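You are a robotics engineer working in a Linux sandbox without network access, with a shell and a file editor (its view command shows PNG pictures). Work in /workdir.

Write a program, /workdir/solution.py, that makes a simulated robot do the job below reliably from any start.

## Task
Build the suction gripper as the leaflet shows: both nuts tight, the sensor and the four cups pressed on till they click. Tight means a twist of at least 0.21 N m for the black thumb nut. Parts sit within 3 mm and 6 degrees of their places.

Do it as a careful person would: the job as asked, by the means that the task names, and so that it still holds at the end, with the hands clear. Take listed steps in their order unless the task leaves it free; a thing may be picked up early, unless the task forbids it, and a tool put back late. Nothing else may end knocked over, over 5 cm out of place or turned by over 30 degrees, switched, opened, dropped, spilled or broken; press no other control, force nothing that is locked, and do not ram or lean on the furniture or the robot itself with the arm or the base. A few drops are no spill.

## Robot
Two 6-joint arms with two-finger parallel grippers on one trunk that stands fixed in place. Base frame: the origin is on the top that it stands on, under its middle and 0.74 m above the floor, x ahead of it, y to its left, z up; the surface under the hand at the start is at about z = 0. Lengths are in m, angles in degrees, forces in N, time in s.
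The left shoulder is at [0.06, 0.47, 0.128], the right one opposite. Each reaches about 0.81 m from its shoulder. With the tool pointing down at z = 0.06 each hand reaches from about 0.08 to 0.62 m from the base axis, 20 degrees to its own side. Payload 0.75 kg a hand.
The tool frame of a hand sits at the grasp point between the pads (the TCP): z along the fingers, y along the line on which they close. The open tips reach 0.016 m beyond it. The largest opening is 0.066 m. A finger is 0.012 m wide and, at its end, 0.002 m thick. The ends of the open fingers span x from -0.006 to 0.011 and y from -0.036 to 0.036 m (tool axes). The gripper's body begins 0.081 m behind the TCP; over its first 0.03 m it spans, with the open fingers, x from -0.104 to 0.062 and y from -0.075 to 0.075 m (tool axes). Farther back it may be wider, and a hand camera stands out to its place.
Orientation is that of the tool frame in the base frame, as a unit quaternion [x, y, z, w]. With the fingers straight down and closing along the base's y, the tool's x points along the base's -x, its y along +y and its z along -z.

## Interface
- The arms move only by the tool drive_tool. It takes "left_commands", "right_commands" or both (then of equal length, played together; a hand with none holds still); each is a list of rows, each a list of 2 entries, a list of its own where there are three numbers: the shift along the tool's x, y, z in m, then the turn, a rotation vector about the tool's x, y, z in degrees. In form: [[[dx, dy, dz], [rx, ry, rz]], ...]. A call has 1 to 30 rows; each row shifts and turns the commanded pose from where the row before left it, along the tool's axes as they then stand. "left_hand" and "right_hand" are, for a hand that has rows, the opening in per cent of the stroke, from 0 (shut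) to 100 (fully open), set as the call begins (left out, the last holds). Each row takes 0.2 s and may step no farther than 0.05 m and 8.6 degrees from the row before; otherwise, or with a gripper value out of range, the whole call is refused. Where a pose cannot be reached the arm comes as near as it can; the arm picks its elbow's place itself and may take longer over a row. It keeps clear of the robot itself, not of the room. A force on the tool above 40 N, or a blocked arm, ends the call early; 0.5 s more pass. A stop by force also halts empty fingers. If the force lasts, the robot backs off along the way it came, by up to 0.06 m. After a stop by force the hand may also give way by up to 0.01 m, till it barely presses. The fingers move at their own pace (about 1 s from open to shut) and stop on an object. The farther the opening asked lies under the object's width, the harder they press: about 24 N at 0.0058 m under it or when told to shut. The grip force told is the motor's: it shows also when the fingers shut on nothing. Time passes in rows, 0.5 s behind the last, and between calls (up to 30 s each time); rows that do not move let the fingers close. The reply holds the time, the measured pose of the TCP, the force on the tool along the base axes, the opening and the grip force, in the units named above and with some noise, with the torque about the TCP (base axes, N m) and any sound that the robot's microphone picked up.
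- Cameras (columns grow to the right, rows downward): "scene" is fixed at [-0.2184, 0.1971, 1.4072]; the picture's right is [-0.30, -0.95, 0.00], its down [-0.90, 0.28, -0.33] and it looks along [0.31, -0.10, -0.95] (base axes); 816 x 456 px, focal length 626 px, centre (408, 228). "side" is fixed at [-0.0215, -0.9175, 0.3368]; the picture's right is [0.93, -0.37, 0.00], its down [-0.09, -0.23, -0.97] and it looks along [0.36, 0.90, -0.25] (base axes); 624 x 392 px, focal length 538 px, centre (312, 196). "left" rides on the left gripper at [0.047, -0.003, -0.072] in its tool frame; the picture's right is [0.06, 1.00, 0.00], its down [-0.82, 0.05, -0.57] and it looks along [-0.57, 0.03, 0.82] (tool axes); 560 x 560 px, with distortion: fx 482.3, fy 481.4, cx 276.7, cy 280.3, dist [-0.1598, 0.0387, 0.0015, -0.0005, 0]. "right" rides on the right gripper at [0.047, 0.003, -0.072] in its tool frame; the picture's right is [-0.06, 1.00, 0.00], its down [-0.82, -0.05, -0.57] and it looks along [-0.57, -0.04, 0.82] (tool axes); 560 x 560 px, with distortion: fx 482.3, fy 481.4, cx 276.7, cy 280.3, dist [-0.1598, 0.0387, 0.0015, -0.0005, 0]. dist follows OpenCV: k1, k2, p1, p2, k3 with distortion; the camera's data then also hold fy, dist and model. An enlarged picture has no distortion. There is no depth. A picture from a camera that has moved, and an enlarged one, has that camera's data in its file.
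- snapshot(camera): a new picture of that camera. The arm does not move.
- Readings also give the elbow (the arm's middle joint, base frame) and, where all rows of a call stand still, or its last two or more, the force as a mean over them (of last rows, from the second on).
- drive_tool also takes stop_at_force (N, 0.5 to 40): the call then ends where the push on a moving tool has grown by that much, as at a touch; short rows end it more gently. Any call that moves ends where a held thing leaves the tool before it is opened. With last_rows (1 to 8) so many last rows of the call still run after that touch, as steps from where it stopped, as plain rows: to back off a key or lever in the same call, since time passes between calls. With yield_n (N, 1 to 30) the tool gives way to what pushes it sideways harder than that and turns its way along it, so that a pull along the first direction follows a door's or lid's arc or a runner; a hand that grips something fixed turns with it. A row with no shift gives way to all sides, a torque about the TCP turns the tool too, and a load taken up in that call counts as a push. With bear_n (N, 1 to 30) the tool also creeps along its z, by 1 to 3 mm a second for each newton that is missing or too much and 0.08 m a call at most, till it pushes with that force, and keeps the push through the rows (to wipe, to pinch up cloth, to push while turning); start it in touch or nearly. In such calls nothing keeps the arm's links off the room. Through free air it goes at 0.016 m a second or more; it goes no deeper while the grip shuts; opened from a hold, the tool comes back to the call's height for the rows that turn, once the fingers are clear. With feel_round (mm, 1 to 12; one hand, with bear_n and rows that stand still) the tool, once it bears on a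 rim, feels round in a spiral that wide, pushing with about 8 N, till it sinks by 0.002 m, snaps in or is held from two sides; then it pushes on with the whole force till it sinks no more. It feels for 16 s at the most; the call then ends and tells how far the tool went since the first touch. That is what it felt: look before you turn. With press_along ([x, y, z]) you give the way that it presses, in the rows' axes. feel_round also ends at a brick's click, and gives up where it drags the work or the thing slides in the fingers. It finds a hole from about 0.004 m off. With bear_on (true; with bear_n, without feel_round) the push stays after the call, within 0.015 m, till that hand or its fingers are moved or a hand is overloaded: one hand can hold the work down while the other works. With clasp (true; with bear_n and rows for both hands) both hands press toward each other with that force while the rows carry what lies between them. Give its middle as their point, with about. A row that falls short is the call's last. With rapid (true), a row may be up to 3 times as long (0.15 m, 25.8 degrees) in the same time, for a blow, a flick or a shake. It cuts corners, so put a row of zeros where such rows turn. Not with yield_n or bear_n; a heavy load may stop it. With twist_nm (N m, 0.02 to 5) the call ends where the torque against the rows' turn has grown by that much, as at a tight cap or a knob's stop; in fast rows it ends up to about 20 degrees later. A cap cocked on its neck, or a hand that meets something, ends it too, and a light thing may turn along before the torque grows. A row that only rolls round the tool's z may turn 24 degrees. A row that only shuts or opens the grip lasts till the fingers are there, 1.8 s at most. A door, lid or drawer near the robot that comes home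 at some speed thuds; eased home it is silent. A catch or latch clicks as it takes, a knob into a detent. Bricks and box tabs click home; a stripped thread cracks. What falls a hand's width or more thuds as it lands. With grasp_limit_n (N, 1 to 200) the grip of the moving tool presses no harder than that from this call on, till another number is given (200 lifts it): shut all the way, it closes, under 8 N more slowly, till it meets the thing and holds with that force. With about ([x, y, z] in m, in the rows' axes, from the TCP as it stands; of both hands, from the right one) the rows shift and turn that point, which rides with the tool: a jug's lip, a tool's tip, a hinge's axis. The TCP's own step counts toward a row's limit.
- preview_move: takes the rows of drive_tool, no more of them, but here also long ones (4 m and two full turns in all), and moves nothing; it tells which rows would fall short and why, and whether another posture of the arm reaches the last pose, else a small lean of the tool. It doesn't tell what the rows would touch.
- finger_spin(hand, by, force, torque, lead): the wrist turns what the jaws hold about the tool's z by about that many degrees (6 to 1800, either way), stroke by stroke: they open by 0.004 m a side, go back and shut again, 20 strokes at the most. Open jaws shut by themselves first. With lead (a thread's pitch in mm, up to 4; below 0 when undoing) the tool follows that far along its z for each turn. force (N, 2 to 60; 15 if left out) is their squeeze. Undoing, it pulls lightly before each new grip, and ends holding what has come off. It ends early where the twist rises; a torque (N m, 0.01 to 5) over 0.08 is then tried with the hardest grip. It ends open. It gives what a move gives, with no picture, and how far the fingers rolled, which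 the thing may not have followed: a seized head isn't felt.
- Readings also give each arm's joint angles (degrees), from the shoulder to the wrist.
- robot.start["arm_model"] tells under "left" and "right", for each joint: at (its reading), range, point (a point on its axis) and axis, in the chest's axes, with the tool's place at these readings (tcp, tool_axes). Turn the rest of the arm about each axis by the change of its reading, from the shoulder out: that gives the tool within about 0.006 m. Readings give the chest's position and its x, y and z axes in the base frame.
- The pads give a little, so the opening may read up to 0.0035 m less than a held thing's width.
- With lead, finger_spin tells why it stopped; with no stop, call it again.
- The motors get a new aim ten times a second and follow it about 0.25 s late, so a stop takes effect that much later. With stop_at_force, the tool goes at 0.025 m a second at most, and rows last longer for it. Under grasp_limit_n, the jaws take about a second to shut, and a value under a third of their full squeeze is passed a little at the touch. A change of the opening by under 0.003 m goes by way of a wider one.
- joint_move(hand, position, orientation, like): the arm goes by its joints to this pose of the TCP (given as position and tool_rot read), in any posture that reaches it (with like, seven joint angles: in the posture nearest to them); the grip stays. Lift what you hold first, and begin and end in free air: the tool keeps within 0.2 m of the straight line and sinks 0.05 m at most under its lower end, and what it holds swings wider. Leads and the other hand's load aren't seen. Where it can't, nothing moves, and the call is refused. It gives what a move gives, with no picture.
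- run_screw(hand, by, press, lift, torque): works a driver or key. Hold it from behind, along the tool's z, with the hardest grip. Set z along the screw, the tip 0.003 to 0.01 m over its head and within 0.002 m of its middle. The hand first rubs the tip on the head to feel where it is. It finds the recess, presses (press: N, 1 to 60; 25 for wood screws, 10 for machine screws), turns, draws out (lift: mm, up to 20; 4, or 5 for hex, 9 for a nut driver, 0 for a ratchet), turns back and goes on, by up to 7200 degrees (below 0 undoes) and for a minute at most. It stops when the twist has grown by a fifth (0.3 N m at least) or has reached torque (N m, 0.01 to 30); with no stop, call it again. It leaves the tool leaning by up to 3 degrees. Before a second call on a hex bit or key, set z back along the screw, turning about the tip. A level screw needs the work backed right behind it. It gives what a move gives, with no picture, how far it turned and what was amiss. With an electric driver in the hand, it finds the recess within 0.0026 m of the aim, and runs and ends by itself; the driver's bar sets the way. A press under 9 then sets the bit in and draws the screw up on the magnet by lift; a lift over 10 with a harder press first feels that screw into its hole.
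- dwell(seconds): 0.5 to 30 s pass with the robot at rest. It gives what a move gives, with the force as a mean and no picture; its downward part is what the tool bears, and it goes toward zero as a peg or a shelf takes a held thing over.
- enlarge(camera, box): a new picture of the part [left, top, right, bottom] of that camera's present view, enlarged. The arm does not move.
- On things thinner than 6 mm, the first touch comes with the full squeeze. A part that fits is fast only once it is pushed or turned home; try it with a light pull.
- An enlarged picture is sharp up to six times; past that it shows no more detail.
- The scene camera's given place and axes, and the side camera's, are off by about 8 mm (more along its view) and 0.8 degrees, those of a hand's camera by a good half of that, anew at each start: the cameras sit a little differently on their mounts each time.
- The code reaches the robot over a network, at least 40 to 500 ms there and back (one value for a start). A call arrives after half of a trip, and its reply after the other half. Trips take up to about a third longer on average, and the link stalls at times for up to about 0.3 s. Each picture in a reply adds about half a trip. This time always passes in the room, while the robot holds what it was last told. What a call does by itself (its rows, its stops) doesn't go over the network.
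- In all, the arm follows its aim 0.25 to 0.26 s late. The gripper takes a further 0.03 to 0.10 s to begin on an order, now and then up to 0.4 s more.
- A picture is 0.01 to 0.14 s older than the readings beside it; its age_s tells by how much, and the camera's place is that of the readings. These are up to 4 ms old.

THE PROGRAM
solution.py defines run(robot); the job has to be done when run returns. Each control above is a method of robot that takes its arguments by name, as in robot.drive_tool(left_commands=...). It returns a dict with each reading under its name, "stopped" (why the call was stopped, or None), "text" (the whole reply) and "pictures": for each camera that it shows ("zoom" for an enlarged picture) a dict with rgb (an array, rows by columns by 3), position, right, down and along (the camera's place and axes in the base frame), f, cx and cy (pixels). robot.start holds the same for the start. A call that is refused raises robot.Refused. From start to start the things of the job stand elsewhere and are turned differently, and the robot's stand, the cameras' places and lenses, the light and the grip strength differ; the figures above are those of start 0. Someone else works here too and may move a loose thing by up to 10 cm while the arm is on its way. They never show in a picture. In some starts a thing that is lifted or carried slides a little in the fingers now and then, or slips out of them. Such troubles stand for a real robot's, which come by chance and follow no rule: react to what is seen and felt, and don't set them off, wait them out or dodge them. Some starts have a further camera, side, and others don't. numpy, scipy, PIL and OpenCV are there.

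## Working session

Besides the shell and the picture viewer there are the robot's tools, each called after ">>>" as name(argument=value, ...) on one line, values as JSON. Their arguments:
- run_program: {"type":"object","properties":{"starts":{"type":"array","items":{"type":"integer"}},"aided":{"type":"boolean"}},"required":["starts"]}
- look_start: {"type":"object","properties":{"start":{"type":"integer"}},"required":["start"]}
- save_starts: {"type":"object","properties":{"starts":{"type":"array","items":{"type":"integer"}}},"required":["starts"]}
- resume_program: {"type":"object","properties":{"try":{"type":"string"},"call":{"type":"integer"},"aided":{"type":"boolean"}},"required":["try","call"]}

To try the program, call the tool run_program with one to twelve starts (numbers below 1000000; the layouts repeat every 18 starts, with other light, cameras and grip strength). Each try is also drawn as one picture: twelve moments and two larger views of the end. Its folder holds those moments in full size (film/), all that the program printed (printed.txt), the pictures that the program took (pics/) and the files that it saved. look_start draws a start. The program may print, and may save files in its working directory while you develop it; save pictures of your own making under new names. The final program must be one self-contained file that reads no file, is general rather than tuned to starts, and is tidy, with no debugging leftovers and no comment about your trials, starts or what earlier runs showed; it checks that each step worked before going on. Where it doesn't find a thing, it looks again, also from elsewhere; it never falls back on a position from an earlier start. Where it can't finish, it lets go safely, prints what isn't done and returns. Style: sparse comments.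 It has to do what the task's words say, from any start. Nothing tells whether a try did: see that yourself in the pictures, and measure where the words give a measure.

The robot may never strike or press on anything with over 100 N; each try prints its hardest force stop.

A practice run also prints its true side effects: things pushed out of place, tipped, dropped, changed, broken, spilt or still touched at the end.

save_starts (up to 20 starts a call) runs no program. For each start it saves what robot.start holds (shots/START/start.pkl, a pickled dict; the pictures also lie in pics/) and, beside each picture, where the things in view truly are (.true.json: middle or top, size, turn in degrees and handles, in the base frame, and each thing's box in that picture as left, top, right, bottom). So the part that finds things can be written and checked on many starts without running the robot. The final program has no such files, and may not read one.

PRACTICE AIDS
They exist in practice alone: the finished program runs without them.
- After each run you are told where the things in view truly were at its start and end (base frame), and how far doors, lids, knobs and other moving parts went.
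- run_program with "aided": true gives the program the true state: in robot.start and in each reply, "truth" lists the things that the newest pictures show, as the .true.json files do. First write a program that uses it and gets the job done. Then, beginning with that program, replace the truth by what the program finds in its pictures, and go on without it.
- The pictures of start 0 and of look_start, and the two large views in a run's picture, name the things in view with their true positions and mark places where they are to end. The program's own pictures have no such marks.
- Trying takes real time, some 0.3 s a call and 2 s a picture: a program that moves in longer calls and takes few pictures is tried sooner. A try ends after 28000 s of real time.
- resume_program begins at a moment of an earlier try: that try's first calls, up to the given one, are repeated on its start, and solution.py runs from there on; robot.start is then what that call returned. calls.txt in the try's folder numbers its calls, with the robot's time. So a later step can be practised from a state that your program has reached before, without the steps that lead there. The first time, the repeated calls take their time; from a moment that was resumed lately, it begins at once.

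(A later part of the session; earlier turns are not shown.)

```bash
cd /workdir; cat > show_truth.py <<'E'
import json,sys,pickle
for s in range(18):
    t=json.load(open(f'shots/{s}/pics/000_scene.true.json'))
    print('---',s)
    for th in t['things']:
        print('  ',th['name'].ljust(18),th['centre'],th['size'],th['yaw'],th['tilt'],th['foot_top_z'],'box' in th, {k:v for k,v in th.items() if k not in('name','centre','size','yaw','tilt','foot_top_z','box')} or '')
E
python3 show_truth.py; python3 - <<'E'
import pickle
d=pickle.load(open('/workdir/shots/0/start.pkl','rb'))
for k,v in d.items():
    if k=='pictures':
        for c,p in v.items(): print(c,{a:(b if a!='rgb' else b.shape) for a,b in p.items()})
    else: print(k,v)
E
```

```text
--- 0
   gripper body       [0.291, 0.017, 0.044] [0.2, 0.14, 0.087] -5.0 0 [0.0, 0.087] True 
   blue cross arm     [0.229, 0.131, 0.028] [0.03, 0.17, 0.055] -89.0 0 [0.0, 0.055] True 
   blue cross arm     [0.363, 0.213, 0.028] [0.03, 0.17, 0.055] -86.0 0 [0.0, 0.055] True 
   stem spring        [0.43, 0.412, 0.014] [0.015, 0.015, 0.028] 62.0 0 [0.0, 0.028] True 
   stem spring        [0.456, 0.326, 0.014] [0.015, 0.015, 0.028] -109.0 0 [0.0, 0.028] True 
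   stem spring        [0.259, 0.279, 0.026] [0.015, 0.015, 0.028] 18.0 0 [0.012, 0.04] True 
   stem spring        [0.184, 0.314, 0.014] [0.015, 0.015, 0.028] 28.0 0 [0.0, 0.028] True 
   black thumb nut    [0.491, 0.257, 0.011] [0.03, 0.03, 0.022] 106.0 0 [0.0, 0.022] False 
   black thumb nut    [0.38, 0.431, 0.011] [0.03, 0.03, 0.022] -101.0 0 [0.0, 0.022] True 
   green suction cup  [0.305, -0.306, 0.031] [0.04, 0.04, 0.037] -120.0 0 [0.012, 0.049] True 
   green suction cup  [0.234, -0.39, 0.019] [0.04, 0.04, 0.037] -124.0 0 [0.0, 0.037] True 
   green suction cup  [0.408, -0.435, 0.019] [0.04, 0.04, 0.037] -173.0 180 [0.0, 0.037] True 
   green suction cup  [0.353, -0.231, 0.031] [0.04, 0.04, 0.037] -77.0 0 [0.012, 0.049] True 
   sheet sensor       [0.379, -0.119, 0.034] [0.018, 0.018, 0.068] -78.0 0 [0.0, 0.068] True 
   leaflet            [0.541, -0.052, 0.133] [0.42, 0.193, 0.265] -89.0 0 [0.0, 0.265] True 
   spring board       [0.324, 0.327, 0.012] [0.11, 0.18, 0.024] -93.0 0 [0.0, 0.024] True 
--- 1
   gripper body       [0.309, -0.051, 0.044] [0.2, 0.14, 0.087] 139.0 0 [0.0, 0.087] True 
   blue cross arm     [0.117, 0.187, 0.028] [0.03, 0.17, 0.055] 180.0 0 [0.0, 0.055] True 
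   blue cross arm     [0.255, 0.177, 0.028] [0.03, 0.17, 0.055] 82.0 0 [0.0, 0.055] True 
   stem spring        [0.443, 0.126, 0.014] [0.015, 0.015, 0.028] -177.0 0 [0.0, 0.028] True 
   stem spring        [0.229, 0.393, 0.007] [0.015, 0.015, 0.028] 179.0 90 [-0.003, 0.017] True 
   stem spring        [0.453, 0.229, 0.014] [0.015, 0.015, 0.028] 94.0 0 [0.0, 0.028] True 
   black thumb nut    [0.479, 0.336, 0.011] [0.03, 0.03, 0.022] 53.0 0 [0.0, 0.022] True 
   black thumb nut    [0.23, 0.423, 0.011] [0.03, 0.03, 0.022] -64.0 0 [0.0, 0.022] True 
   green suction cup  [0.237, -0.38, 0.019] [0.04, 0.04, 0.037] 159.0 0 [0.0, 0.037] True 
   green suction cup  [0.385, -0.408, 0.019] [0.04, 0.04, 0.037] -100.0 180 [0.0, 0.037] False 
   green suction cup  [0.166, -0.29, 0.019] [0.04, 0.04, 0.037] -102.0 0 [0.0, 0.037] True 
   green suction cup  [0.208, -0.22, 0.019] [0.04, 0.04, 0.037] 84.0 0 [0.0, 0.037] True 
   sheet sensor       [0.216, -0.325, 0.034] [0.018, 0.018, 0.068] -144.0 0 [0.0, 0.068] True 
   leaflet            [0.564, -0.025, 0.133] [0.42, 0.193, 0.265] -90.0 0 [0.0, 0.265] True 
   spring board       [0.31, 0.308, 0.012] [0.11, 0.18, 0.024] -91.0 0 [0.0, 0.024] True 
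   cup board          [0.33, -0.27, 0.013] [0.14, 0.2, 0.026] -90.0 0 [0.0, 0.026] True 
--- 2
   gripper body       [0.303, -0.018, 0.044] [0.2, 0.14, 0.087] -92.0 0 [0.0, 0.087] True 
   blue cross arm     [0.287, 0.137, 0.028] [0.03, 0.17, 0.055] -99.0 0 [0.0, 0.055] True 
   blue cross arm     [0.251, 0.198, 0.028] [0.03, 0.17, 0.055] -91.0 0 [0.0, 0.055] True 
   stem spring        [0.156, 0.146, 0.014] [0.015, 0.015, 0.028] 29.0 0 [0.0, 0.028] True 
   stem spring        [0.165, 0.317, 0.014] [0.015, 0.015, 0.028] 144.0 0 [0.0, 0.028] True 
   stem spring        [0.172, 0.35, 0.014] [0.015, 0.015, 0.028] 73.0 0 [0.0, 0.028] True 
   stem spring        [0.36, 0.398, 0.007] [0.015, 0.015, 0.028] -13.0 90 [-0.003, 0.017] True 
   black thumb nut    [0.432, 0.289, 0.014] [0.03, 0.03, 0.022] -87.0 90 [-0.006, 0.033] True 
   black thumb nut    [0.285, 0.354, 0.024] [0.03, 0.03, 0.022] 165.0 7 [0.011, 0.037] True 
   green suction cup  [0.271, -0.39, 0.019] [0.04, 0.04, 0.037] -33.0 0 [0.0, 0.037] True 
   green suction cup  [0.393, -0.281, 0.019] [0.04, 0.04, 0.037] -123.0 0 [0.0, 0.037] True 
   green suction cup  [0.352, -0.188, 0.019] [0.04, 0.04, 0.037] 10.0 0 [0.0, 0.037] True 
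   green suction cup  [0.141, -0.144, 0.019] [0.04, 0.04, 0.037] 150.0 0 [0.0, 0.037] True 
   sheet sensor       [0.14, -0.299, 0.034] [0.018, 0.018, 0.068] -13.0 0 [0.0, 0.068] True 
   leaflet            [0.507, -0.008, 0.133] [0.42, 0.193, 0.265] -90.0 0 [0.0, 0.265] True 
   cup board          [0.278, -0.264, 0.013] [0.14, 0.2, 0.026] -94.0 0 [0.0, 0.026] True 
--- 3
   gripper body       [0.247, 0.03, 0.044] [0.2, 0.14, 0.087] 148.0 0 [0.0, 0.087] True 
   blue cross arm     [0.413, 0.015, 0.028] [0.03, 0.17, 0.055] -3.0 0 [0.0, 0.055] True 
   blue cross arm     [0.32, 0.205, 0.028] [0.03, 0.17, 0.055] -91.0 0 [0.0, 0.055] True 
   stem spring        [0.43, 0.427, 0.014] [0.015, 0.015, 0.028] -80.0 0 [0.0, 0.028] True 
   stem spring        [0.177, 0.193, 0.014] [0.015, 0.015, 0.028] 53.0 0 [0.0, 0.028] True 
   stem spring        [0.279, 0.428, 0.014] [0.015, 0.015, 0.028] -158.0 0 [0.0, 0.028] True 
   stem spring        [0.294, 0.319, 0.026] [0.015, 0.015, 0.028] 58.0 0 [0.012, 0.04] True 
   black thumb nut    [0.439, 0.229, 0.011] [0.03, 0.03, 0.022] -150.0 180 [0.0, 0.022] True 
   black thumb nut    [0.185, 0.267, 0.011] [0.03, 0.03, 0.022] 125.0 0 [0.0, 0.022] True 
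   green suction cup  [0.474, -0.317, 0.019] [0.04, 0.04, 0.037] -72.0 0 [0.0, 0.037] True 
   green suction cup  [0.391, -0.17, 0.019] [0.04, 0.04, 0.037] -14.0 180 [0.0, 0.037] True 
   green suction cup  [0.335, -0.395, 0.019] [0.04, 0.04, 0.037] -131.0 0 [0.0, 0.037] True 
   green suction cup  [0.227, -0.344, 0.031] [0.04, 0.04, 0.037] -103.0 0 [0.012, 0.049] True 
   sheet sensor       [0.185, -0.241, 0.034] [0.018, 0.018, 0.068] -40.0 0 [0.0, 0.068] True 
   leaflet            [0.554, -0.037, 0.133] [0.42, 0.193, 0.265] -90.0 0 [0.0, 0.265] True 
   cup board          [0.319, -0.297, 0.013] [0.14, 0.2, 0.026] -93.0 0 [0.0, 0.026] True 
--- 4
   gripper body       [0.268, -0.017, 0.044] [0.2, 0.14, 0.087] 90.0 0 [0.0, 0.087] True 
   blue cross arm     [0.044, 0.114, 0.028] [0.03, 0.17, 0.055] 78.0 0 [0.0, 0.055] True 
   blue cross arm     [0.196, 0.222, 0.028] [0.03, 0.17, 0.055] -122.0 0 [0.0, 0.055] True 
   stem spring        [0.257, 0.42, 0.026] [0.015, 0.015, 0.028] -56.0 0 [0.012, 0.04] True 
   stem spring        [0.314, 0.447, 0.014] [0.015, 0.015, 0.028] 95.0 0 [0.0, 0.028] True 
   stem spring        [0.216, 0.34, 0.026] [0.015, 0.015, 0.028] -113.0 0 [0.012, 0.04] True 
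   stem spring        [0.318, 0.155, 0.014] [0.015, 0.015, 0.028] 179.0 0 [0.0, 0.028] True 
   black thumb nut    [0.414, 0.379, 0.011] [0.03, 0.03, 0.022] 150.0 180 [0.0, 0.022] True 
   black thumb nut    [0.37, 0.472, 0.011] [0.03, 0.03, 0.022] -115.0 0 [0.0, 0.022] True 
   green suction cup  [0.137, -0.029, 0.019] [0.04, 0.04, 0.037] 113.0 0 [0.0, 0.037] True 
   green suction cup  [0.292, -0.181, 0.031] [0.04, 0.04, 0.037] 18.0 0 [0.012, 0.049] True 
   green suction cup  [0.158, -0.102, 0.019] [0.04, 0.04, 0.037] 87.0 0 [0.0, 0.037] True 
   green suction cup  [0.374, -0.164, 0.031] [0.04, 0.04, 0.037] 39.0 0 [0.012, 0.049] True 
   sheet sensor       [0.314, -0.313, 0.034] [0.018, 0.018, 0.068] -87.0 0 [0.0, 0.068] True 
   leaflet            [0.518, -0.002, 0.133] [0.42, 0.193, 0.265] -91.0 0 [0.0, 0.265] True 
   spring board       [0.278, 0.365, 0.012] [0.11, 0.18, 0.024] -92.0 0 [0.0, 0.024] True 
--- 5
   gripper body       [0.275, 0.075, 0.044] [0.2, 0.14, 0.087] -90.0 0 [0.0, 0.087] True 
   blue cross arm     [0.059, 0.196, 0.028] [0.03, 0.17, 0.055] 85.0 0 [0.0, 0.055] True 
   blue cross arm     [0.389, 0.103, 0.028] [0.03, 0.17, 0.055] 170.0 0 [0.0, 0.055] True 
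   stem spring        [0.382, 0.281, 0.014] [0.015, 0.015, 0.028] -135.0 0 [0.0, 0.028] True 
   stem spring        [0.295, 0.48, 0.014] [0.015, 0.015, 0.028] 30.0 0 [0.0, 0.028] True 
   stem spring        [0.309, 0.321, 0.014] [0.015, 0.015, 0.028] -83.0 0 [0.0, 0.028] True 
   stem spring        [0.472, 0.335, 0.014] [0.015, 0.015, 0.028] -11.0 0 [0.0, 0.028] True 
   black thumb nut    [0.351, 0.36, 0.023] [0.03, 0.03, 0.022] -176.0 0 [0.012, 0.034] True 
   black thumb nut    [0.177, 0.36, 0.011] [0.03, 0.03, 0.022] 58.0 0 [0.0, 0.022] True 
   green suction cup  [0.302, -0.239, 0.019] [0.04, 0.04, 0.037] 154.0 0 [0.0, 0.037] True 
   green suction cup  [0.161, -0.02, 0.019] [0.04, 0.04, 0.037] 129.0 0 [0.0, 0.037] True 
   green suction cup  [0.158, -0.184, 0.031] [0.04, 0.04, 0.037] 126.0 0 [0.012, 0.049] True 
   green suction cup  [0.227, -0.295, 0.019] [0.04, 0.04, 0.037] -164.0 0 [0.0, 0.037] True 
   sheet sensor       [0.238, -0.179, 0.046] [0.018, 0.018, 0.068] -113.0 0 [0.012, 0.08] True 
   cup board          [0.242, -0.163, 0.013] [0.14, 0.2, 0.026] -81.0 0 [0.0, 0.026] True 
   spring board       [0.309, 0.407, 0.012] [0.11, 0.18, 0.024] -89.0 0 [0.0, 0.024] True 
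--- 6
   gripper body       [0.257, 0.071, 0.044] [0.2, 0.14, 0.087] -87.0 0 [0.0, 0.087] True 
   blue cross arm     [0.317, 0.251, 0.028] [0.03, 0.17, 0.055] -86.0 0 [0.0, 0.055] True 
   blue cross arm     [0.322, 0.317, 0.028] [0.03, 0.17, 0.055] -86.0 0 [0.0, 0.055] True 
   stem spring        [0.434, 0.272, 0.014] [0.015, 0.015, 0.028] -102.0 0 [0.0, 0.028] True 
   stem spring        [0.279, 0.199, 0.014] [0.015, 0.015, 0.028] 165.0 0 [0.0, 0.028] True 
   stem spring        [0.494, 0.398, 0.014] [0.015, 0.015, 0.028] -138.0 0 [0.0, 0.028] True 
   stem spring        [0.394, 0.071, 0.014] [0.015, 0.015, 0.028] 100.0 0 [0.0, 0.028] True 
   black thumb nut    [0.192, 0.323, 0.011] [0.03, 0.03, 0.022] 83.0 0 [0.0, 0.022] True 
   black thumb nut    [0.168, 0.253, 0.011] [0.03, 0.03, 0.022] 51.0 0 [0.0, 0.022] True 
   green suction cup  [0.186, -0.123, 0.019] [0.04, 0.04, 0.037] -85.0 0 [0.0, 0.037] True 
   green suction cup  [0.395, -0.017, 0.019] [0.04, 0.04, 0.037] -82.0 0 [0.0, 0.037] True 
   green suction cup  [0.394, -0.137, 0.031] [0.04, 0.04, 0.037] -17.0 0 [0.012, 0.049] True 
   green suction cup  [0.164, -0.252, 0.019] [0.04, 0.04, 0.037] -51.0 0 [0.0, 0.037] True 
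   sheet sensor       [0.264, -0.176, 0.046] [0.018, 0.018, 0.068] 113.0 0 [0.012, 0.08] True 
   cup board          [0.29, -0.192, 0.013] [0.14, 0.2, 0.026] -95.0 0 [0.0, 0.026] True 
   leaflet            [0.564, 0.075, 0.133] [0.42, 0.193, 0.265] -90.0 0 [0.0, 0.265] True 
--- 7
   gripper body       [0.307, 0.001, 0.044] [0.2, 0.14, 0.087] 80.0 0 [0.0, 0.087] True 
   blue cross arm     [0.376, 0.187, 0.028] [0.03, 0.17, 0.055] -103.0 0 [0.0, 0.055] True 
   blue cross arm     [0.394, 0.256, 0.028] [0.03, 0.17, 0.055] -91.0 0 [0.0, 0.055] True 
   stem spring        [0.531, 0.277, 0.014] [0.015, 0.015, 0.028] -2.0 0 [0.0, 0.028] True 
   stem spring        [0.252, 0.234, 0.014] [0.015, 0.015, 0.028] -68.0 0 [0.0, 0.028] True 
   stem spring        [0.459, 0.433, 0.014] [0.015, 0.015, 0.028] 72.0 0 [0.0, 0.028] True 
   stem spring        [0.45, 0.124, 0.014] [0.015, 0.015, 0.028] -165.0 0 [0.0, 0.028] True 
   black thumb nut    [0.252, 0.443, 0.011] [0.03, 0.03, 0.022] -168.0 0 [0.0, 0.022] False 
   black thumb nut    [0.516, 0.359, 0.011] [0.03, 0.03, 0.022] 177.0 180 [0.0, 0.022] True 
   green suction cup  [0.179, -0.157, 0.019] [0.04, 0.04, 0.037] 7.0 0 [0.0, 0.037] True 
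   green suction cup  [0.235, -0.352, 0.019] [0.04, 0.04, 0.037] -75.0 180 [0.0, 0.037] True 
   green suction cup  [0.198, -0.219, 0.031] [0.04, 0.04, 0.037] -59.0 0 [0.012, 0.049] True 
   green suction cup  [0.168, -0.302, 0.019] [0.04, 0.04, 0.037] -152.0 0 [0.0, 0.037] True 
   sheet sensor       [0.255, -0.15, 0.046] [0.018, 0.018, 0.068] -73.0 0 [0.012, 0.08] True 
   leaflet            [0.592, 0.039, 0.133] [0.42, 0.193, 0.265] -90.0 0 [0.0, 0.265] True 
   cup board          [0.294, -0.211, 0.013] [0.14, 0.2, 0.026] -89.0 0 [0.0, 0.026] True 
--- 8
   gripper body       [0.263, -0.091, 0.044] [0.2, 0.14, 0.087] -1.0 0 [0.0, 0.087] True 
   blue cross arm     [0.333, 0.154, 0.028] [0.03, 0.17, 0.055] 93.0 0 [0.0, 0.055] True 
   blue cross arm     [0.146, 0.122, 0.028] [0.03, 0.17, 0.055] 166.0 0 [0.0, 0.055] True 
   stem spring        [0.438, 0.347, 0.014] [0.015, 0.015, 0.028] -97.0 0 [0.0, 0.028] True 
   stem spring        [0.455, 0.403, 0.014] [0.015, 0.015, 0.028] -29.0 0 [0.0, 0.028] True 
   black thumb nut    [0.242, 0.429, 0.011] [0.03, 0.03, 0.022] -23.0 0 [0.0, 0.022] True 
   black thumb nut    [0.379, 0.216, 0.011] [0.03, 0.03, 0.022] 27.0 0 [0.0, 0.022] True 
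   green suction cup  [0.341, 0.059, 0.019] [0.04, 0.04, 0.037] -101.0 0 [0.0, 0.037] True 
   green suction cup  [0.472, -0.314, 0.019] [0.04, 0.04, 0.037] 48.0 0 [0.0, 0.037] True 
   green suction cup  [0.421, 0.021, 0.019] [0.04, 0.04, 0.037] 57.0 0 [0.0, 0.037] True 
   green suction cup  [0.131, -0.313, 0.019] [0.04, 0.04, 0.037] -79.0 0 [0.0, 0.037] True 
   sheet sensor       [0.396, -0.368, 0.034] [0.018, 0.018, 0.068] -69.0 0 [0.0, 0.068] True 
   spring board       [0.325, 0.31, 0.012] [0.11, 0.18, 0.024] -90.0 0 [0.0, 0.024] True 
   cup board          [0.245, -0.292, 0.013] [0.14, 0.2, 0.026] -64.0 0 [0.0, 0.026] True 
   leaflet            [0.563, -0.027, 0.133] [0.42, 0.193, 0.265] -90.0 0 [0.0, 0.265] True 
--- 9
   gripper body       [0.194, 0.01, 0.044] [0.2, 0.14, 0.087] 149.0 0 [0.0, 0.087] True 
   blue cross arm     [0.16, 0.153, 0.028] [0.03, 0.17, 0.055] 90.0 0 [0.0, 0.055] True 
   blue cross arm     [0.457, 0.377, 0.028] [0.03, 0.17, 0.055] 165.0 0 [0.0, 0.055] True 
   stem spring        [0.202, 0.393, 0.026] [0.015, 0.015, 0.028] 136.0 0 [0.012, 0.04] True 
   stem spring        [0.251, 0.209, 0.014] [0.015, 0.015, 0.028] 153.0 0 [0.0, 0.028] True 
   stem spring        [0.174, 0.209, 0.014] [0.015, 0.015, 0.028] 104.0 0 [0.0, 0.028] True 
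   stem spring        [0.079, 0.34, 0.014] [0.015, 0.015, 0.028] 96.0 0 [0.0, 0.028] True 
   black thumb nut    [0.291, 0.438, 0.011] [0.03, 0.03, 0.022] 171.0 0 [0.0, 0.022] True 
   black thumb nut    [0.242, 0.261, 0.011] [0.03, 0.03, 0.022] -157.0 0 [0.0, 0.022] True 
   green suction cup  [0.101, -0.169, 0.019] [0.04, 0.04, 0.037] -56.0 0 [0.0, 0.037] True 
   green suction cup  [0.241, -0.244, 0.031] [0.04, 0.04, 0.037] -8.0 0 [0.012, 0.049] True 
   green suction cup  [0.328, -0.14, 0.019] [0.04, 0.04, 0.037] -70.0 0 [0.0, 0.037] True 
   green suction cup  [0.276, -0.33, 0.019] [0.04, 0.04, 0.037] 116.0 0 [0.0, 0.037] True 
   sheet sensor       [0.327, -0.195, 0.046] [0.018, 0.018, 0.068] 96.0 0 [0.012, 0.08] True 
   leaflet            [0.464, 0.025, 0.133] [0.42, 0.193, 0.265] -90.0 0 [0.0, 0.265] True 
   spring board       [0.225, 0.36, 0.012] [0.11, 0.18, 0.024] -90.0 0 [0.0, 0.024] True 
--- 10
   gripper body       [0.377, 0.02, 0.044] [0.2, 0.14, 0.087] -102.0 0 [0.0, 0.087] True 
   blue cross arm     [0.376, 0.192, 0.028] [0.03, 0.17, 0.055] -98.0 0 [0.0, 0.055] True 
   blue cross arm     [0.24, 0.5, 0.028] [0.03, 0.17, 0.055] -75.0 0 [0.0, 0.055] True 
   stem spring        [0.448, 0.479, 0.014] [0.015, 0.015, 0.028] -75.0 0 [0.0, 0.028] True 
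< truncated lines 175-181 >
...0.012, 0.049] True 
   green suction cup  [0.369, -0.088, 0.019] [0.04, 0.04, 0.037] 122.0 180 [0.0, 0.037] True 
   green suction cup  [0.522, -0.259, 0.019] [0.04, 0.04, 0.037] -89.0 0 [0.0, 0.037] True 
   sheet sensor       [0.399, -0.338, 0.034] [0.018, 0.018, 0.068] 4.0 0 [0.0, 0.068] True 
   spring board       [0.375, 0.36, 0.012] [0.11, 0.18, 0.024] -90.0 0 [0.0, 0.024] True 
   cup board          [0.38, -0.22, 0.013] [0.14, 0.2, 0.026] -90.0 0 [0.0, 0.026] True 
--- 11
   gripper body       [0.215, -0.054, 0.044] [0.2, 0.14, 0.087] -131.0 0 [0.0, 0.087] True 
   blue cross arm     [0.399, 0.115, 0.028] [0.03, 0.17, 0.055] -97.0 0 [0.0, 0.055] True 
   blue cross arm     [0.361, 0.211, 0.028] [0.03, 0.17, 0.055] -99.0 0 [0.0, 0.055] True 
   stem spring        [0.29, 0.39, 0.014] [0.015, 0.015, 0.028] -173.0 0 [0.0, 0.028] True 
   stem spring        [0.503, 0.324, 0.014] [0.015, 0.015, 0.028] 60.0 0 [0.0, 0.028] True 
   stem spring        [0.473, 0.042, 0.014] [0.015, 0.015, 0.028] -64.0 0 [0.0, 0.028] True 
   stem spring        [0.329, 0.413, 0.014] [0.015, 0.015, 0.028] -95.0 0 [0.0, 0.028] False 
   black thumb nut    [0.515, 0.392, 0.011] [0.03, 0.03, 0.022] 48.0 0 [0.0, 0.022] True 
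   black thumb nut    [0.222, 0.111, 0.011] [0.03, 0.03, 0.022] -89.0 0 [0.0, 0.022] True 
   green suction cup  [0.464, -0.055, 0.019] [0.04, 0.04, 0.037] -44.0 0 [0.0, 0.037] True 
   green suction cup  [0.476, -0.361, 0.019] [0.04, 0.04, 0.037] 31.0 0 [0.0, 0.037] True 
   green suction cup  [0.37, -0.377, 0.019] [0.04, 0.04, 0.037] -34.0 0 [0.0, 0.037] True 
   green suction cup  [0.392, 0.03, 0.019] [0.04, 0.04, 0.037] 19.0 0 [0.0, 0.037] True 
   sheet sensor       [0.311, -0.321, 0.046] [0.018, 0.018, 0.068] -142.0 0 [0.012, 0.08] True 
   spring board       [0.375, 0.31, 0.012] [0.11, 0.18, 0.024] -90.0 0 [0.0, 0.024] True 
   cup board          [0.391, -0.263, 0.013] [0.14, 0.2, 0.026] -89.0 0 [0.0, 0.026] True 
--- 12
   gripper body       [0.159, -0.052, 0.044] [0.2, 0.14, 0.087] -107.0 0 [0.0, 0.087] True 
   blue cross arm     [0.253, 0.157, 0.028] [0.03, 0.17, 0.055] -102.0 0 [0.0, 0.055] True 
   blue cross arm     [0.318, -0.038, 0.028] [0.03, 0.17, 0.055] 159.0 0 [0.0, 0.055] True 
   stem spring        [0.323, 0.267, 0.026] [0.015, 0.015, 0.028] 58.0 0 [0.012, 0.04] True 
   stem spring        [0.385, 0.285, 0.014] [0.015, 0.015, 0.028] -97.0 0 [0.0, 0.028] True 
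   stem spring        [0.153, 0.33, 0.014] [0.015, 0.015, 0.028] 155.0 0 [0.0, 0.028] True 
   stem spring        [0.212, 0.246, 0.014] [0.015, 0.015, 0.028] -167.0 0 [0.0, 0.028] True 
   black thumb nut    [0.409, 0.394, 0.011] [0.03, 0.03, 0.022] 29.0 0 [0.0, 0.022] True 
   black thumb nut    [0.11, 0.178, 0.011] [0.03, 0.03, 0.022] -177.0 0 [0.0, 0.022] True 
   green suction cup  [0.128, -0.235, 0.019] [0.04, 0.04, 0.037] 88.0 0 [0.0, 0.037] True 
   green suction cup  [0.162, -0.322, 0.019] [0.04, 0.04, 0.037] 98.0 0 [0.0, 0.037] True 
   green suction cup  [0.369, -0.253, 0.031] [0.04, 0.04, 0.037] -60.0 0 [0.012, 0.049] True 
   green suction cup  [0.199, -0.394, 0.019] [0.04, 0.04, 0.037] 54.0 0 [0.0, 0.037] True 
   sheet sensor       [0.213, -0.223, 0.046] [0.018, 0.018, 0.068] 34.0 0 [0.012, 0.08] True 
   leaflet            [0.514, -0.025, 0.133] [0.42, 0.193, 0.265] -90.0 0 [0.0, 0.265] True 
   cup board          [0.28, -0.27, 0.013] [0.14, 0.2, 0.026] -90.0 0 [0.0, 0.026] True 
--- 13
   gripper body       [0.326, -0.01, 0.044] [0.2, 0.14, 0.087] 83.0 0 [0.0, 0.087] True 
   blue cross arm     [0.296, 0.14, 0.028] [0.03, 0.17, 0.055] -96.0 0 [0.0, 0.055] True 
   blue cross arm     [0.372, 0.232, 0.028] [0.03, 0.17, 0.055] -83.0 0 [0.0, 0.055] True 
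   stem spring        [0.265, 0.422, 0.014] [0.015, 0.015, 0.028] 44.0 0 [0.0, 0.028] True 
   stem spring        [0.309, 0.284, 0.007] [0.015, 0.015, 0.028] 173.0 90 [-0.003, 0.017] True 
   stem spring        [0.483, 0.254, 0.014] [0.015, 0.015, 0.028] -169.0 0 [0.0, 0.028] False 
   stem spring        [0.356, 0.482, 0.014] [0.015, 0.015, 0.028] -16.0 0 [0.0, 0.028] True 
   black thumb nut    [0.508, 0.44, 0.011] [0.03, 0.03, 0.022] 45.0 0 [0.0, 0.022] True 
   black thumb nut    [0.438, 0.474, 0.011] [0.03, 0.03, 0.022] 34.0 0 [0.0, 0.022] True 
   green suction cup  [0.335, -0.307, 0.019] [0.04, 0.04, 0.037] 171.0 0 [0.0, 0.037] True 
   green suction cup  [0.401, -0.336, 0.019] [0.04, 0.04, 0.037] 142.0 0 [0.0, 0.037] True 
   green suction cup  [0.449, -0.043, 0.019] [0.04, 0.04, 0.037] -159.0 0 [0.0, 0.037] True 
   green suction cup  [0.466, 0.046, 0.019] [0.04, 0.04, 0.037] 141.0 0 [0.0, 0.037] True 
   sheet sensor       [0.255, -0.287, 0.034] [0.018, 0.018, 0.068] -26.0 0 [0.0, 0.068] True 
   spring board       [0.375, 0.36, 0.012] [0.11, 0.18, 0.024] -90.0 0 [0.0, 0.024] True 
   cup board          [0.38, -0.22, 0.013] [0.14, 0.2, 0.026] -90.0 0 [0.0, 0.026] True 
--- 14
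   gripper body       [0.273, -0.009, 0.044] [0.2, 0.14, 0.087] -84.0 0 [0.0, 0.087] True 
   blue cross arm     [0.356, 0.137, 0.028] [0.03, 0.17, 0.055] -89.0 0 [0.0, 0.055] True 
   blue cross arm     [0.288, 0.221, 0.028] [0.03, 0.17, 0.055] 93.0 0 [0.0, 0.055] True 
   stem spring        [0.353, 0.399, 0.014] [0.015, 0.015, 0.028] -140.0 0 [0.0, 0.028] False 
   stem spring        [0.205, 0.178, 0.014] [0.015, 0.015, 0.028] -174.0 0 [0.0, 0.028] True 
   stem spring        [0.166, 0.115, 0.014] [0.015, 0.015, 0.028] 157.0 0 [0.0, 0.028] True 
   stem spring        [0.165, 0.338, 0.014] [0.015, 0.015, 0.028] -81.0 0 [0.0, 0.028] True 
   black thumb nut    [0.405, 0.053, 0.011] [0.03, 0.03, 0.022] 68.0 0 [0.0, 0.022] True 
   black thumb nut    [0.251, 0.434, 0.011] [0.03, 0.03, 0.022] -117.0 0 [0.0, 0.022] True 
   green suction cup  [0.299, -0.21, 0.019] [0.04, 0.04, 0.037] 17.0 0 [0.0, 0.037] True 
   green suction cup  [0.397, -0.269, 0.031] [0.04, 0.04, 0.037] -128.0 0 [0.012, 0.049] True 
   green suction cup  [0.163, -0.205, 0.019] [0.04, 0.04, 0.037] -9.0 0 [0.0, 0.037] True 
   green suction cup  [0.393, -0.444, 0.019] [0.04, 0.04, 0.037] 134.0 180 [0.0, 0.037] True 
   sheet sensor       [0.237, -0.173, 0.034] [0.018, 0.018, 0.068] 151.0 0 [0.0, 0.068] True 
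   spring board       [0.325, 0.31, 0.012] [0.11, 0.18, 0.024] -90.0 0 [0.0, 0.024] True 
   leaflet            [0.564, -0.025, 0.133] [0.42, 0.193, 0.265] -90.0 0 [0.0, 0.265] True 
--- 15
   gripper body       [0.2, -0.041, 0.044] [0.2, 0.14, 0.087] 41.0 0 [0.0, 0.087] True 
   blue cross arm     [0.236, 0.126, 0.028] [0.03, 0.17, 0.055] -100.0 0 [0.0, 0.055] True 
   blue cross arm     [0.151, 0.258, 0.028] [0.03, 0.17, 0.055] -2.0 0 [0.0, 0.055] True 
   stem spring        [0.356, 0.291, 0.026] [0.015, 0.015, 0.028] 58.0 0 [0.012, 0.04] True 
   stem spring        [0.349, -0.038, 0.014] [0.015, 0.015, 0.028] 94.0 0 [0.0, 0.028] True 
   stem spring        [0.371, 0.23, 0.026] [0.015, 0.015, 0.028] 26.0 0 [0.012, 0.04] True 
   stem spring        [0.282, 0.21, 0.026] [0.015, 0.015, 0.028] -134.0 0 [0.012, 0.04] True 
   black thumb nut    [0.497, 0.271, 0.011] [0.03, 0.03, 0.022] 17.0 0 [0.0, 0.022] True 
   black thumb nut    [0.311, 0.409, 0.011] [0.03, 0.03, 0.022] -62.0 0 [0.0, 0.022] True 
   green suction cup  [0.21, -0.296, 0.031] [0.04, 0.04, 0.037] -67.0 0 [0.012, 0.049] True 
   green suction cup  [0.404, -0.144, 0.019] [0.04, 0.04, 0.037] -76.0 0 [0.0, 0.037] True 
   green suction cup  [0.366, -0.283, 0.031] [0.04, 0.04, 0.037] 105.0 0 [0.012, 0.049] True 
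   green suction cup  [0.312, -0.398, 0.019] [0.04, 0.04, 0.037] 161.0 0 [0.0, 0.037] True 
   sheet sensor       [0.412, -0.089, 0.034] [0.018, 0.018, 0.068] -170.0 0 [0.0, 0.068] True 
   cup board          [0.267, -0.256, 0.013] [0.14, 0.2, 0.026] -91.0 0 [0.0, 0.026] True 
   leaflet            [0.547, -0.014, 0.133] [0.42, 0.193, 0.265] -88.0 0 [0.0, 0.265] True 
--- 16
   gripper body       [0.238, -0.038, 0.044] [0.2, 0.14, 0.087] -82.0 0 [0.0, 0.087] True 
   blue cross arm     [0.272, 0.145, 0.028] [0.03, 0.17, 0.055] 81.0 0 [0.0, 0.055] True 
   blue cross arm     [0.32, 0.205, 0.028] [0.03, 0.17, 0.055] -91.0 0 [0.0, 0.055] True 
   stem spring        [0.429, 0.287, 0.014] [0.015, 0.015, 0.028] -76.0 0 [0.0, 0.028] False 
   stem spring        [0.222, 0.296, 0.014] [0.015, 0.015, 0.028] -132.0 0 [0.0, 0.028] True 
   stem spring        [0.264, 0.237, 0.007] [0.015, 0.015, 0.028] 177.0 90 [-0.003, 0.017] True 
   stem spring        [0.374, 0.086, 0.014] [0.015, 0.015, 0.028] -40.0 0 [0.0, 0.028] False 
   black thumb nut    [0.344, 0.412, 0.011] [0.03, 0.03, 0.022] 117.0 0 [0.0, 0.022] True 
   black thumb nut    [0.488, 0.311, 0.011] [0.03, 0.03, 0.022] -13.0 0 [0.0, 0.022] True 
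   green suction cup  [0.392, 0.014, 0.019] [0.04, 0.04, 0.037] -132.0 0 [0.0, 0.037] True 
   green suction cup  [0.193, -0.331, 0.019] [0.04, 0.04, 0.037] -108.0 0 [0.0, 0.037] True 
   green suction cup  [0.276, -0.403, 0.019] [0.04, 0.04, 0.037] -153.0 0 [0.0, 0.037] True 
   green suction cup  [0.412, -0.314, 0.031] [0.04, 0.04, 0.037] 76.0 0 [0.012, 0.049] True 
   sheet sensor       [0.436, -0.097, 0.034] [0.018, 0.018, 0.068] -91.0 0 [0.0, 0.068] True 
   spring board       [0.325, 0.31, 0.012] [0.11, 0.18, 0.024] -90.0 0 [0.0, 0.024] True 
   leaflet            [0.564, -0.025, 0.133] [0.42, 0.193, 0.265] -90.0 0 [0.0, 0.265] True 
--- 17
   gripper body       [0.33, -0.021, 0.044] [0.2, 0.14, 0.087] -27.0 0 [0.0, 0.087] True 
   blue cross arm     [0.207, 0.134, 0.028] [0.03, 0.17, 0.055] -91.0 0 [0.0, 0.055] True 
   blue cross arm     [0.52, 0.319, 0.028] [0.03, 0.17, 0.055] -37.0 0 [0.0, 0.055] True 
   stem spring        [0.215, 0.385, 0.014] [0.015, 0.015, 0.028] 140.0 0 [0.0, 0.028] True 
   stem spring        [0.403, 0.267, 0.026] [0.015, 0.015, 0.028] 29.0 0 [0.012, 0.04] True 
   stem spring        [0.295, 0.189, 0.007] [0.015, 0.015, 0.028] -9.0 90 [-0.003, 0.017] False 
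   stem spring        [0.278, 0.381, 0.014] [0.015, 0.015, 0.028] 131.0 0 [0.0, 0.028] True 
   black thumb nut    [0.185, 0.187, 0.011] [0.03, 0.03, 0.022] -15.0 0 [0.0, 0.022] True 
   black thumb nut    [0.27, 0.253, 0.023] [0.03, 0.03, 0.022] -6.0 0 [0.012, 0.034] False 
   green suction cup  [0.268, -0.241, 0.031] [0.04, 0.04, 0.037] 70.0 0 [0.012, 0.049] True 
   green suction cup  [0.185, -0.279, 0.031] [0.04, 0.04, 0.037] 71.0 0 [0.012, 0.049] True 
   green suction cup  [0.339, -0.321, 0.019] [0.04, 0.04, 0.037] 24.0 0 [0.0, 0.037] True 
   green suction cup  [0.304, -0.389, 0.019] [0.04, 0.04, 0.037] 4.0 0 [0.0, 0.037] True 
   sheet sensor       [0.17, -0.115, 0.034] [0.018, 0.018, 0.068] -53.0 0 [0.0, 0.068] True 
   cup board          [0.279, -0.229, 0.013] [0.14, 0.2, 0.026] -95.0 0 [0.0, 0.026] True 
   spring board       [0.323, 0.256, 0.012] [0.11, 0.18, 0.024] -99.0 0 [0.0, 0.024] True 
stopped None
text clock: 0.0
left_position: [0.3079, 0.1758, 0.2642]
left_tool_rot: [0.001, 1.0, 0.005, -0.004]
left_force: [1.0, -0.2, -0.3]
left_torque: [0.03, -0.05, -0.02]
left_opening: 0.066
left_finger_force: 0.1
left_joint angles: [49.9, 6.0, 0.0, 75.7, 0.0, 99.1, 49.7]
left_elbow: [0.1179, 0.4012, 0.4202]
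right_position: [0.3473, -0.0707, 0.2332]
right_tool_rot: [-0.001, 1.0, -0.005, -0.003]
right_force: [0.5, -0.2, -0.3]
right_torque: [0.04, 0.01, -0.02]
right_opening: 0.066
right_finger_force: 0.0
right_joint angles: [54.3, 30.9, 0.0, 44.1, 0.0, 105.8, 54.2]
right_elbow: [0.18, -0.3042, 0.355]
chest position: [0.0, 0.0003, 0.1279]
chest axes: [[1.0, -0.0004, 0.0], [0.0004, 1.0, 0.0], [0.0, 0.0, 1.0]]
clock 0.0
left_position [0.3079, 0.1758, 0.2642]
left_tool_rot [0.001, 1.0, 0.005, -0.004]
left_force [1.0, -0.2, -0.3]
left_torque [0.03, -0.05, -0.02]
left_opening 0.066
left_finger_force 0.1
left_joint angles [49.9, 6.0, 0.0, 75.7, 0.0, 99.1, 49.7]
left_elbow [0.1179, 0.4012, 0.4202]
right_position [0.3473, -0.0707, 0.2332]
right_tool_rot [-0.001, 1.0, -0.005, -0.003]
right_force [0.5, -0.2, -0.3]
right_torque [0.04, 0.01, -0.02]
right_opening 0.066
right_finger_force 0.0
right_joint angles [54.3, 30.9, 0.0, 44.1, 0.0, 105.8, 54.2]
right_elbow [0.18, -0.3042, 0.355]
chest position [0.0, 0.0003, 0.1279]
chest axes [[1.0, -0.0004, 0.0], [0.0004, 1.0, 0.0], [0.0, 0.0, 1.0]]
scene {'position': array([-0.2184,  0.1971,  1.4072]), 'right': array([-0.3007, -0.9537,  0.    ]), 'down': array([-0.9019,  0.2844, -0.3252]), 'along': array([ 0.3101, -0.0978, -0.9457]), 'f': 626.4, 'cx': 408.0, 'cy': 228.0, 'age_s': 0.122, 'rgb': (456, 816, 3)}
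right {'position': array([ 0.3008, -0.0659,  0.3048]), 'right': array([ 0.0585,  0.9982, -0.0104]), 'down': array([ 0.8211, -0.0422,  0.5693]), 'along': array([ 0.5678, -0.0419, -0.8221]), 'f': 482.3, 'cx': 276.7, 'cy': 280.3, 'fy': 481.4, 'dist': array([-0.1598,  0.0387,  0.0015, -0.0005,  0.    ]), 'model': 'radial', 'age_s': 0.105, 'rgb': (560, 560, 3)}
left {'position': array([0.2601, 0.1721, 0.3356]), 'right': array([-0.0576,  0.9983,  0.0112]), 'down': array([0.8212, 0.041 , 0.5691]), 'along': array([ 0.5677,  0.0419, -0.8222]), 'f': 482.3, 'cx': 276.7, 'cy': 280.3, 'fy': 481.4, 'dist': array([-0.1598,  0.0387,  0.0015, -0.0005,  0.    ]), 'model': 'radial', 'age_s': 0.114, 'rgb': (560, 560, 3)}
side {'position': array([-0.0215, -0.9175,  0.3368]), 'right': array([ 0.9281, -0.3723,  0.    ]), 'down': array([-0.0934, -0.233 , -0.968 ]), 'along': array([ 0.3603,  0.8984, -0.251 ]), 'f': 538.5, 'cx': 312.0, 'cy': 196.0, 'age_s': 0.102, 'rgb': (392, 624, 3)}
arm_model {'left': {'at': [49.89, 5.96, 0.0, 75.67, 0.01, 99.12, 49.74], 'range': [[-175.0, 175.0], [-104.0, 70.0], [0.0, 0.0], [2.0, 178.0], [-175.0, 175.0], [-105.0, 126.0], [-175.0, 175.0]], 'point': [[0.06, 0.47, -0.048], [0.06, 0.47, 0.0], [0.06, 0.47, 0.0], [0.1182, 0.4009, 0.2922], [0.2457, 0.2496, 0.3214], [0.3094, 0.1739, 0.3359], [0.3085, 0.1749, 0.2312]], 'axis': [[0.0, 0.0, -1.0], [0.7648, 0.6443, 0.0], [0.0, 0.0, 0.0], [0.7648, 0.6443, 0.0], [-0.6374, 0.7566, -0.1456], [0.7648, 0.6443, -0.0002], [0.0086, -0.0099, 0.9999]], 'slides': [False, False, False, False, False, False, False], 'tcp': [0.3078, 0.1759, 0.1362], 'tool_axes': [[-1.0, 0.0018, 0.0078], [0.0019, 0.9999, 0.0099], [-0.0078, 0.0099, -0.9999]]}, 'right': {'at': [54.28, 30.87, 0.0, 44.1, 0.03, 105.82, 54.16], 'range': [[-175.0, 175.0], [-104.0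, 70.0], [0.0, 0.0], [2.0, 178.0], [-175.0, 175.0], [-105.0, 126.0], [-175.0, 175.0]], 'point': [[0.06, -0.47, -0.048], [0.06, -0.47, 0.0], [0.06, -0.47, 0.0], [0.1797, -0.3035, 0.227], [0.2925, -0.1467, 0.2789], [0.3489, -0.0683, 0.3048], [0.348, -0.0695, 0.2001]], 'axis': [[0.0, 0.0, 1.0], [-0.8118, 0.5839, 0.0], [0.0, 0.0, 0.0], [-0.8118, 0.5839, 0.0], [0.5639, 0.784, 0.2594], [-0.8119, 0.5838, 0.0004], [-0.0084, -0.0109, -0.9999]], 'slides': [False, False, False, False, False, False, False], 'tcp': [0.3473, -0.0705, 0.1051], 'tool_axes': [[-1.0, -0.0013, 0.0076], [-0.0014, 0.9999, -0.0109], [-0.0076, -0.0109, -0.9999]]}}
```

```bash
cd /workdir; python3 - <<'E'
import cv2, numpy as np
for k in range(3):
    ims=[cv2.imread(f'shots/{s}/pics/000_scene.png') for s in range(6*k,6*k+6)]
    print([i.shape for i in ims])
    ims=[cv2.resize(i,(816,456)) for i in ims]
    cv2.imwrite(f'pics/m{k}.png',np.vstack([np.hstack(ims[2*i:2*i+2]) for i in range(3)]))
E
```

```text
[(456, 816, 3), (456, 816, 3), (456, 816, 3), (456, 816, 3), (456, 816, 3), (456, 816, 3)]
[(456, 816, 3), (456, 816, 3), (456, 816, 3), (456, 816, 3), (456, 816, 3), (456, 816, 3)]
[(456, 816, 3), (456, 816, 3), (456, 816, 3), (456, 816, 3), (456, 816, 3), (456, 816, 3)]
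```

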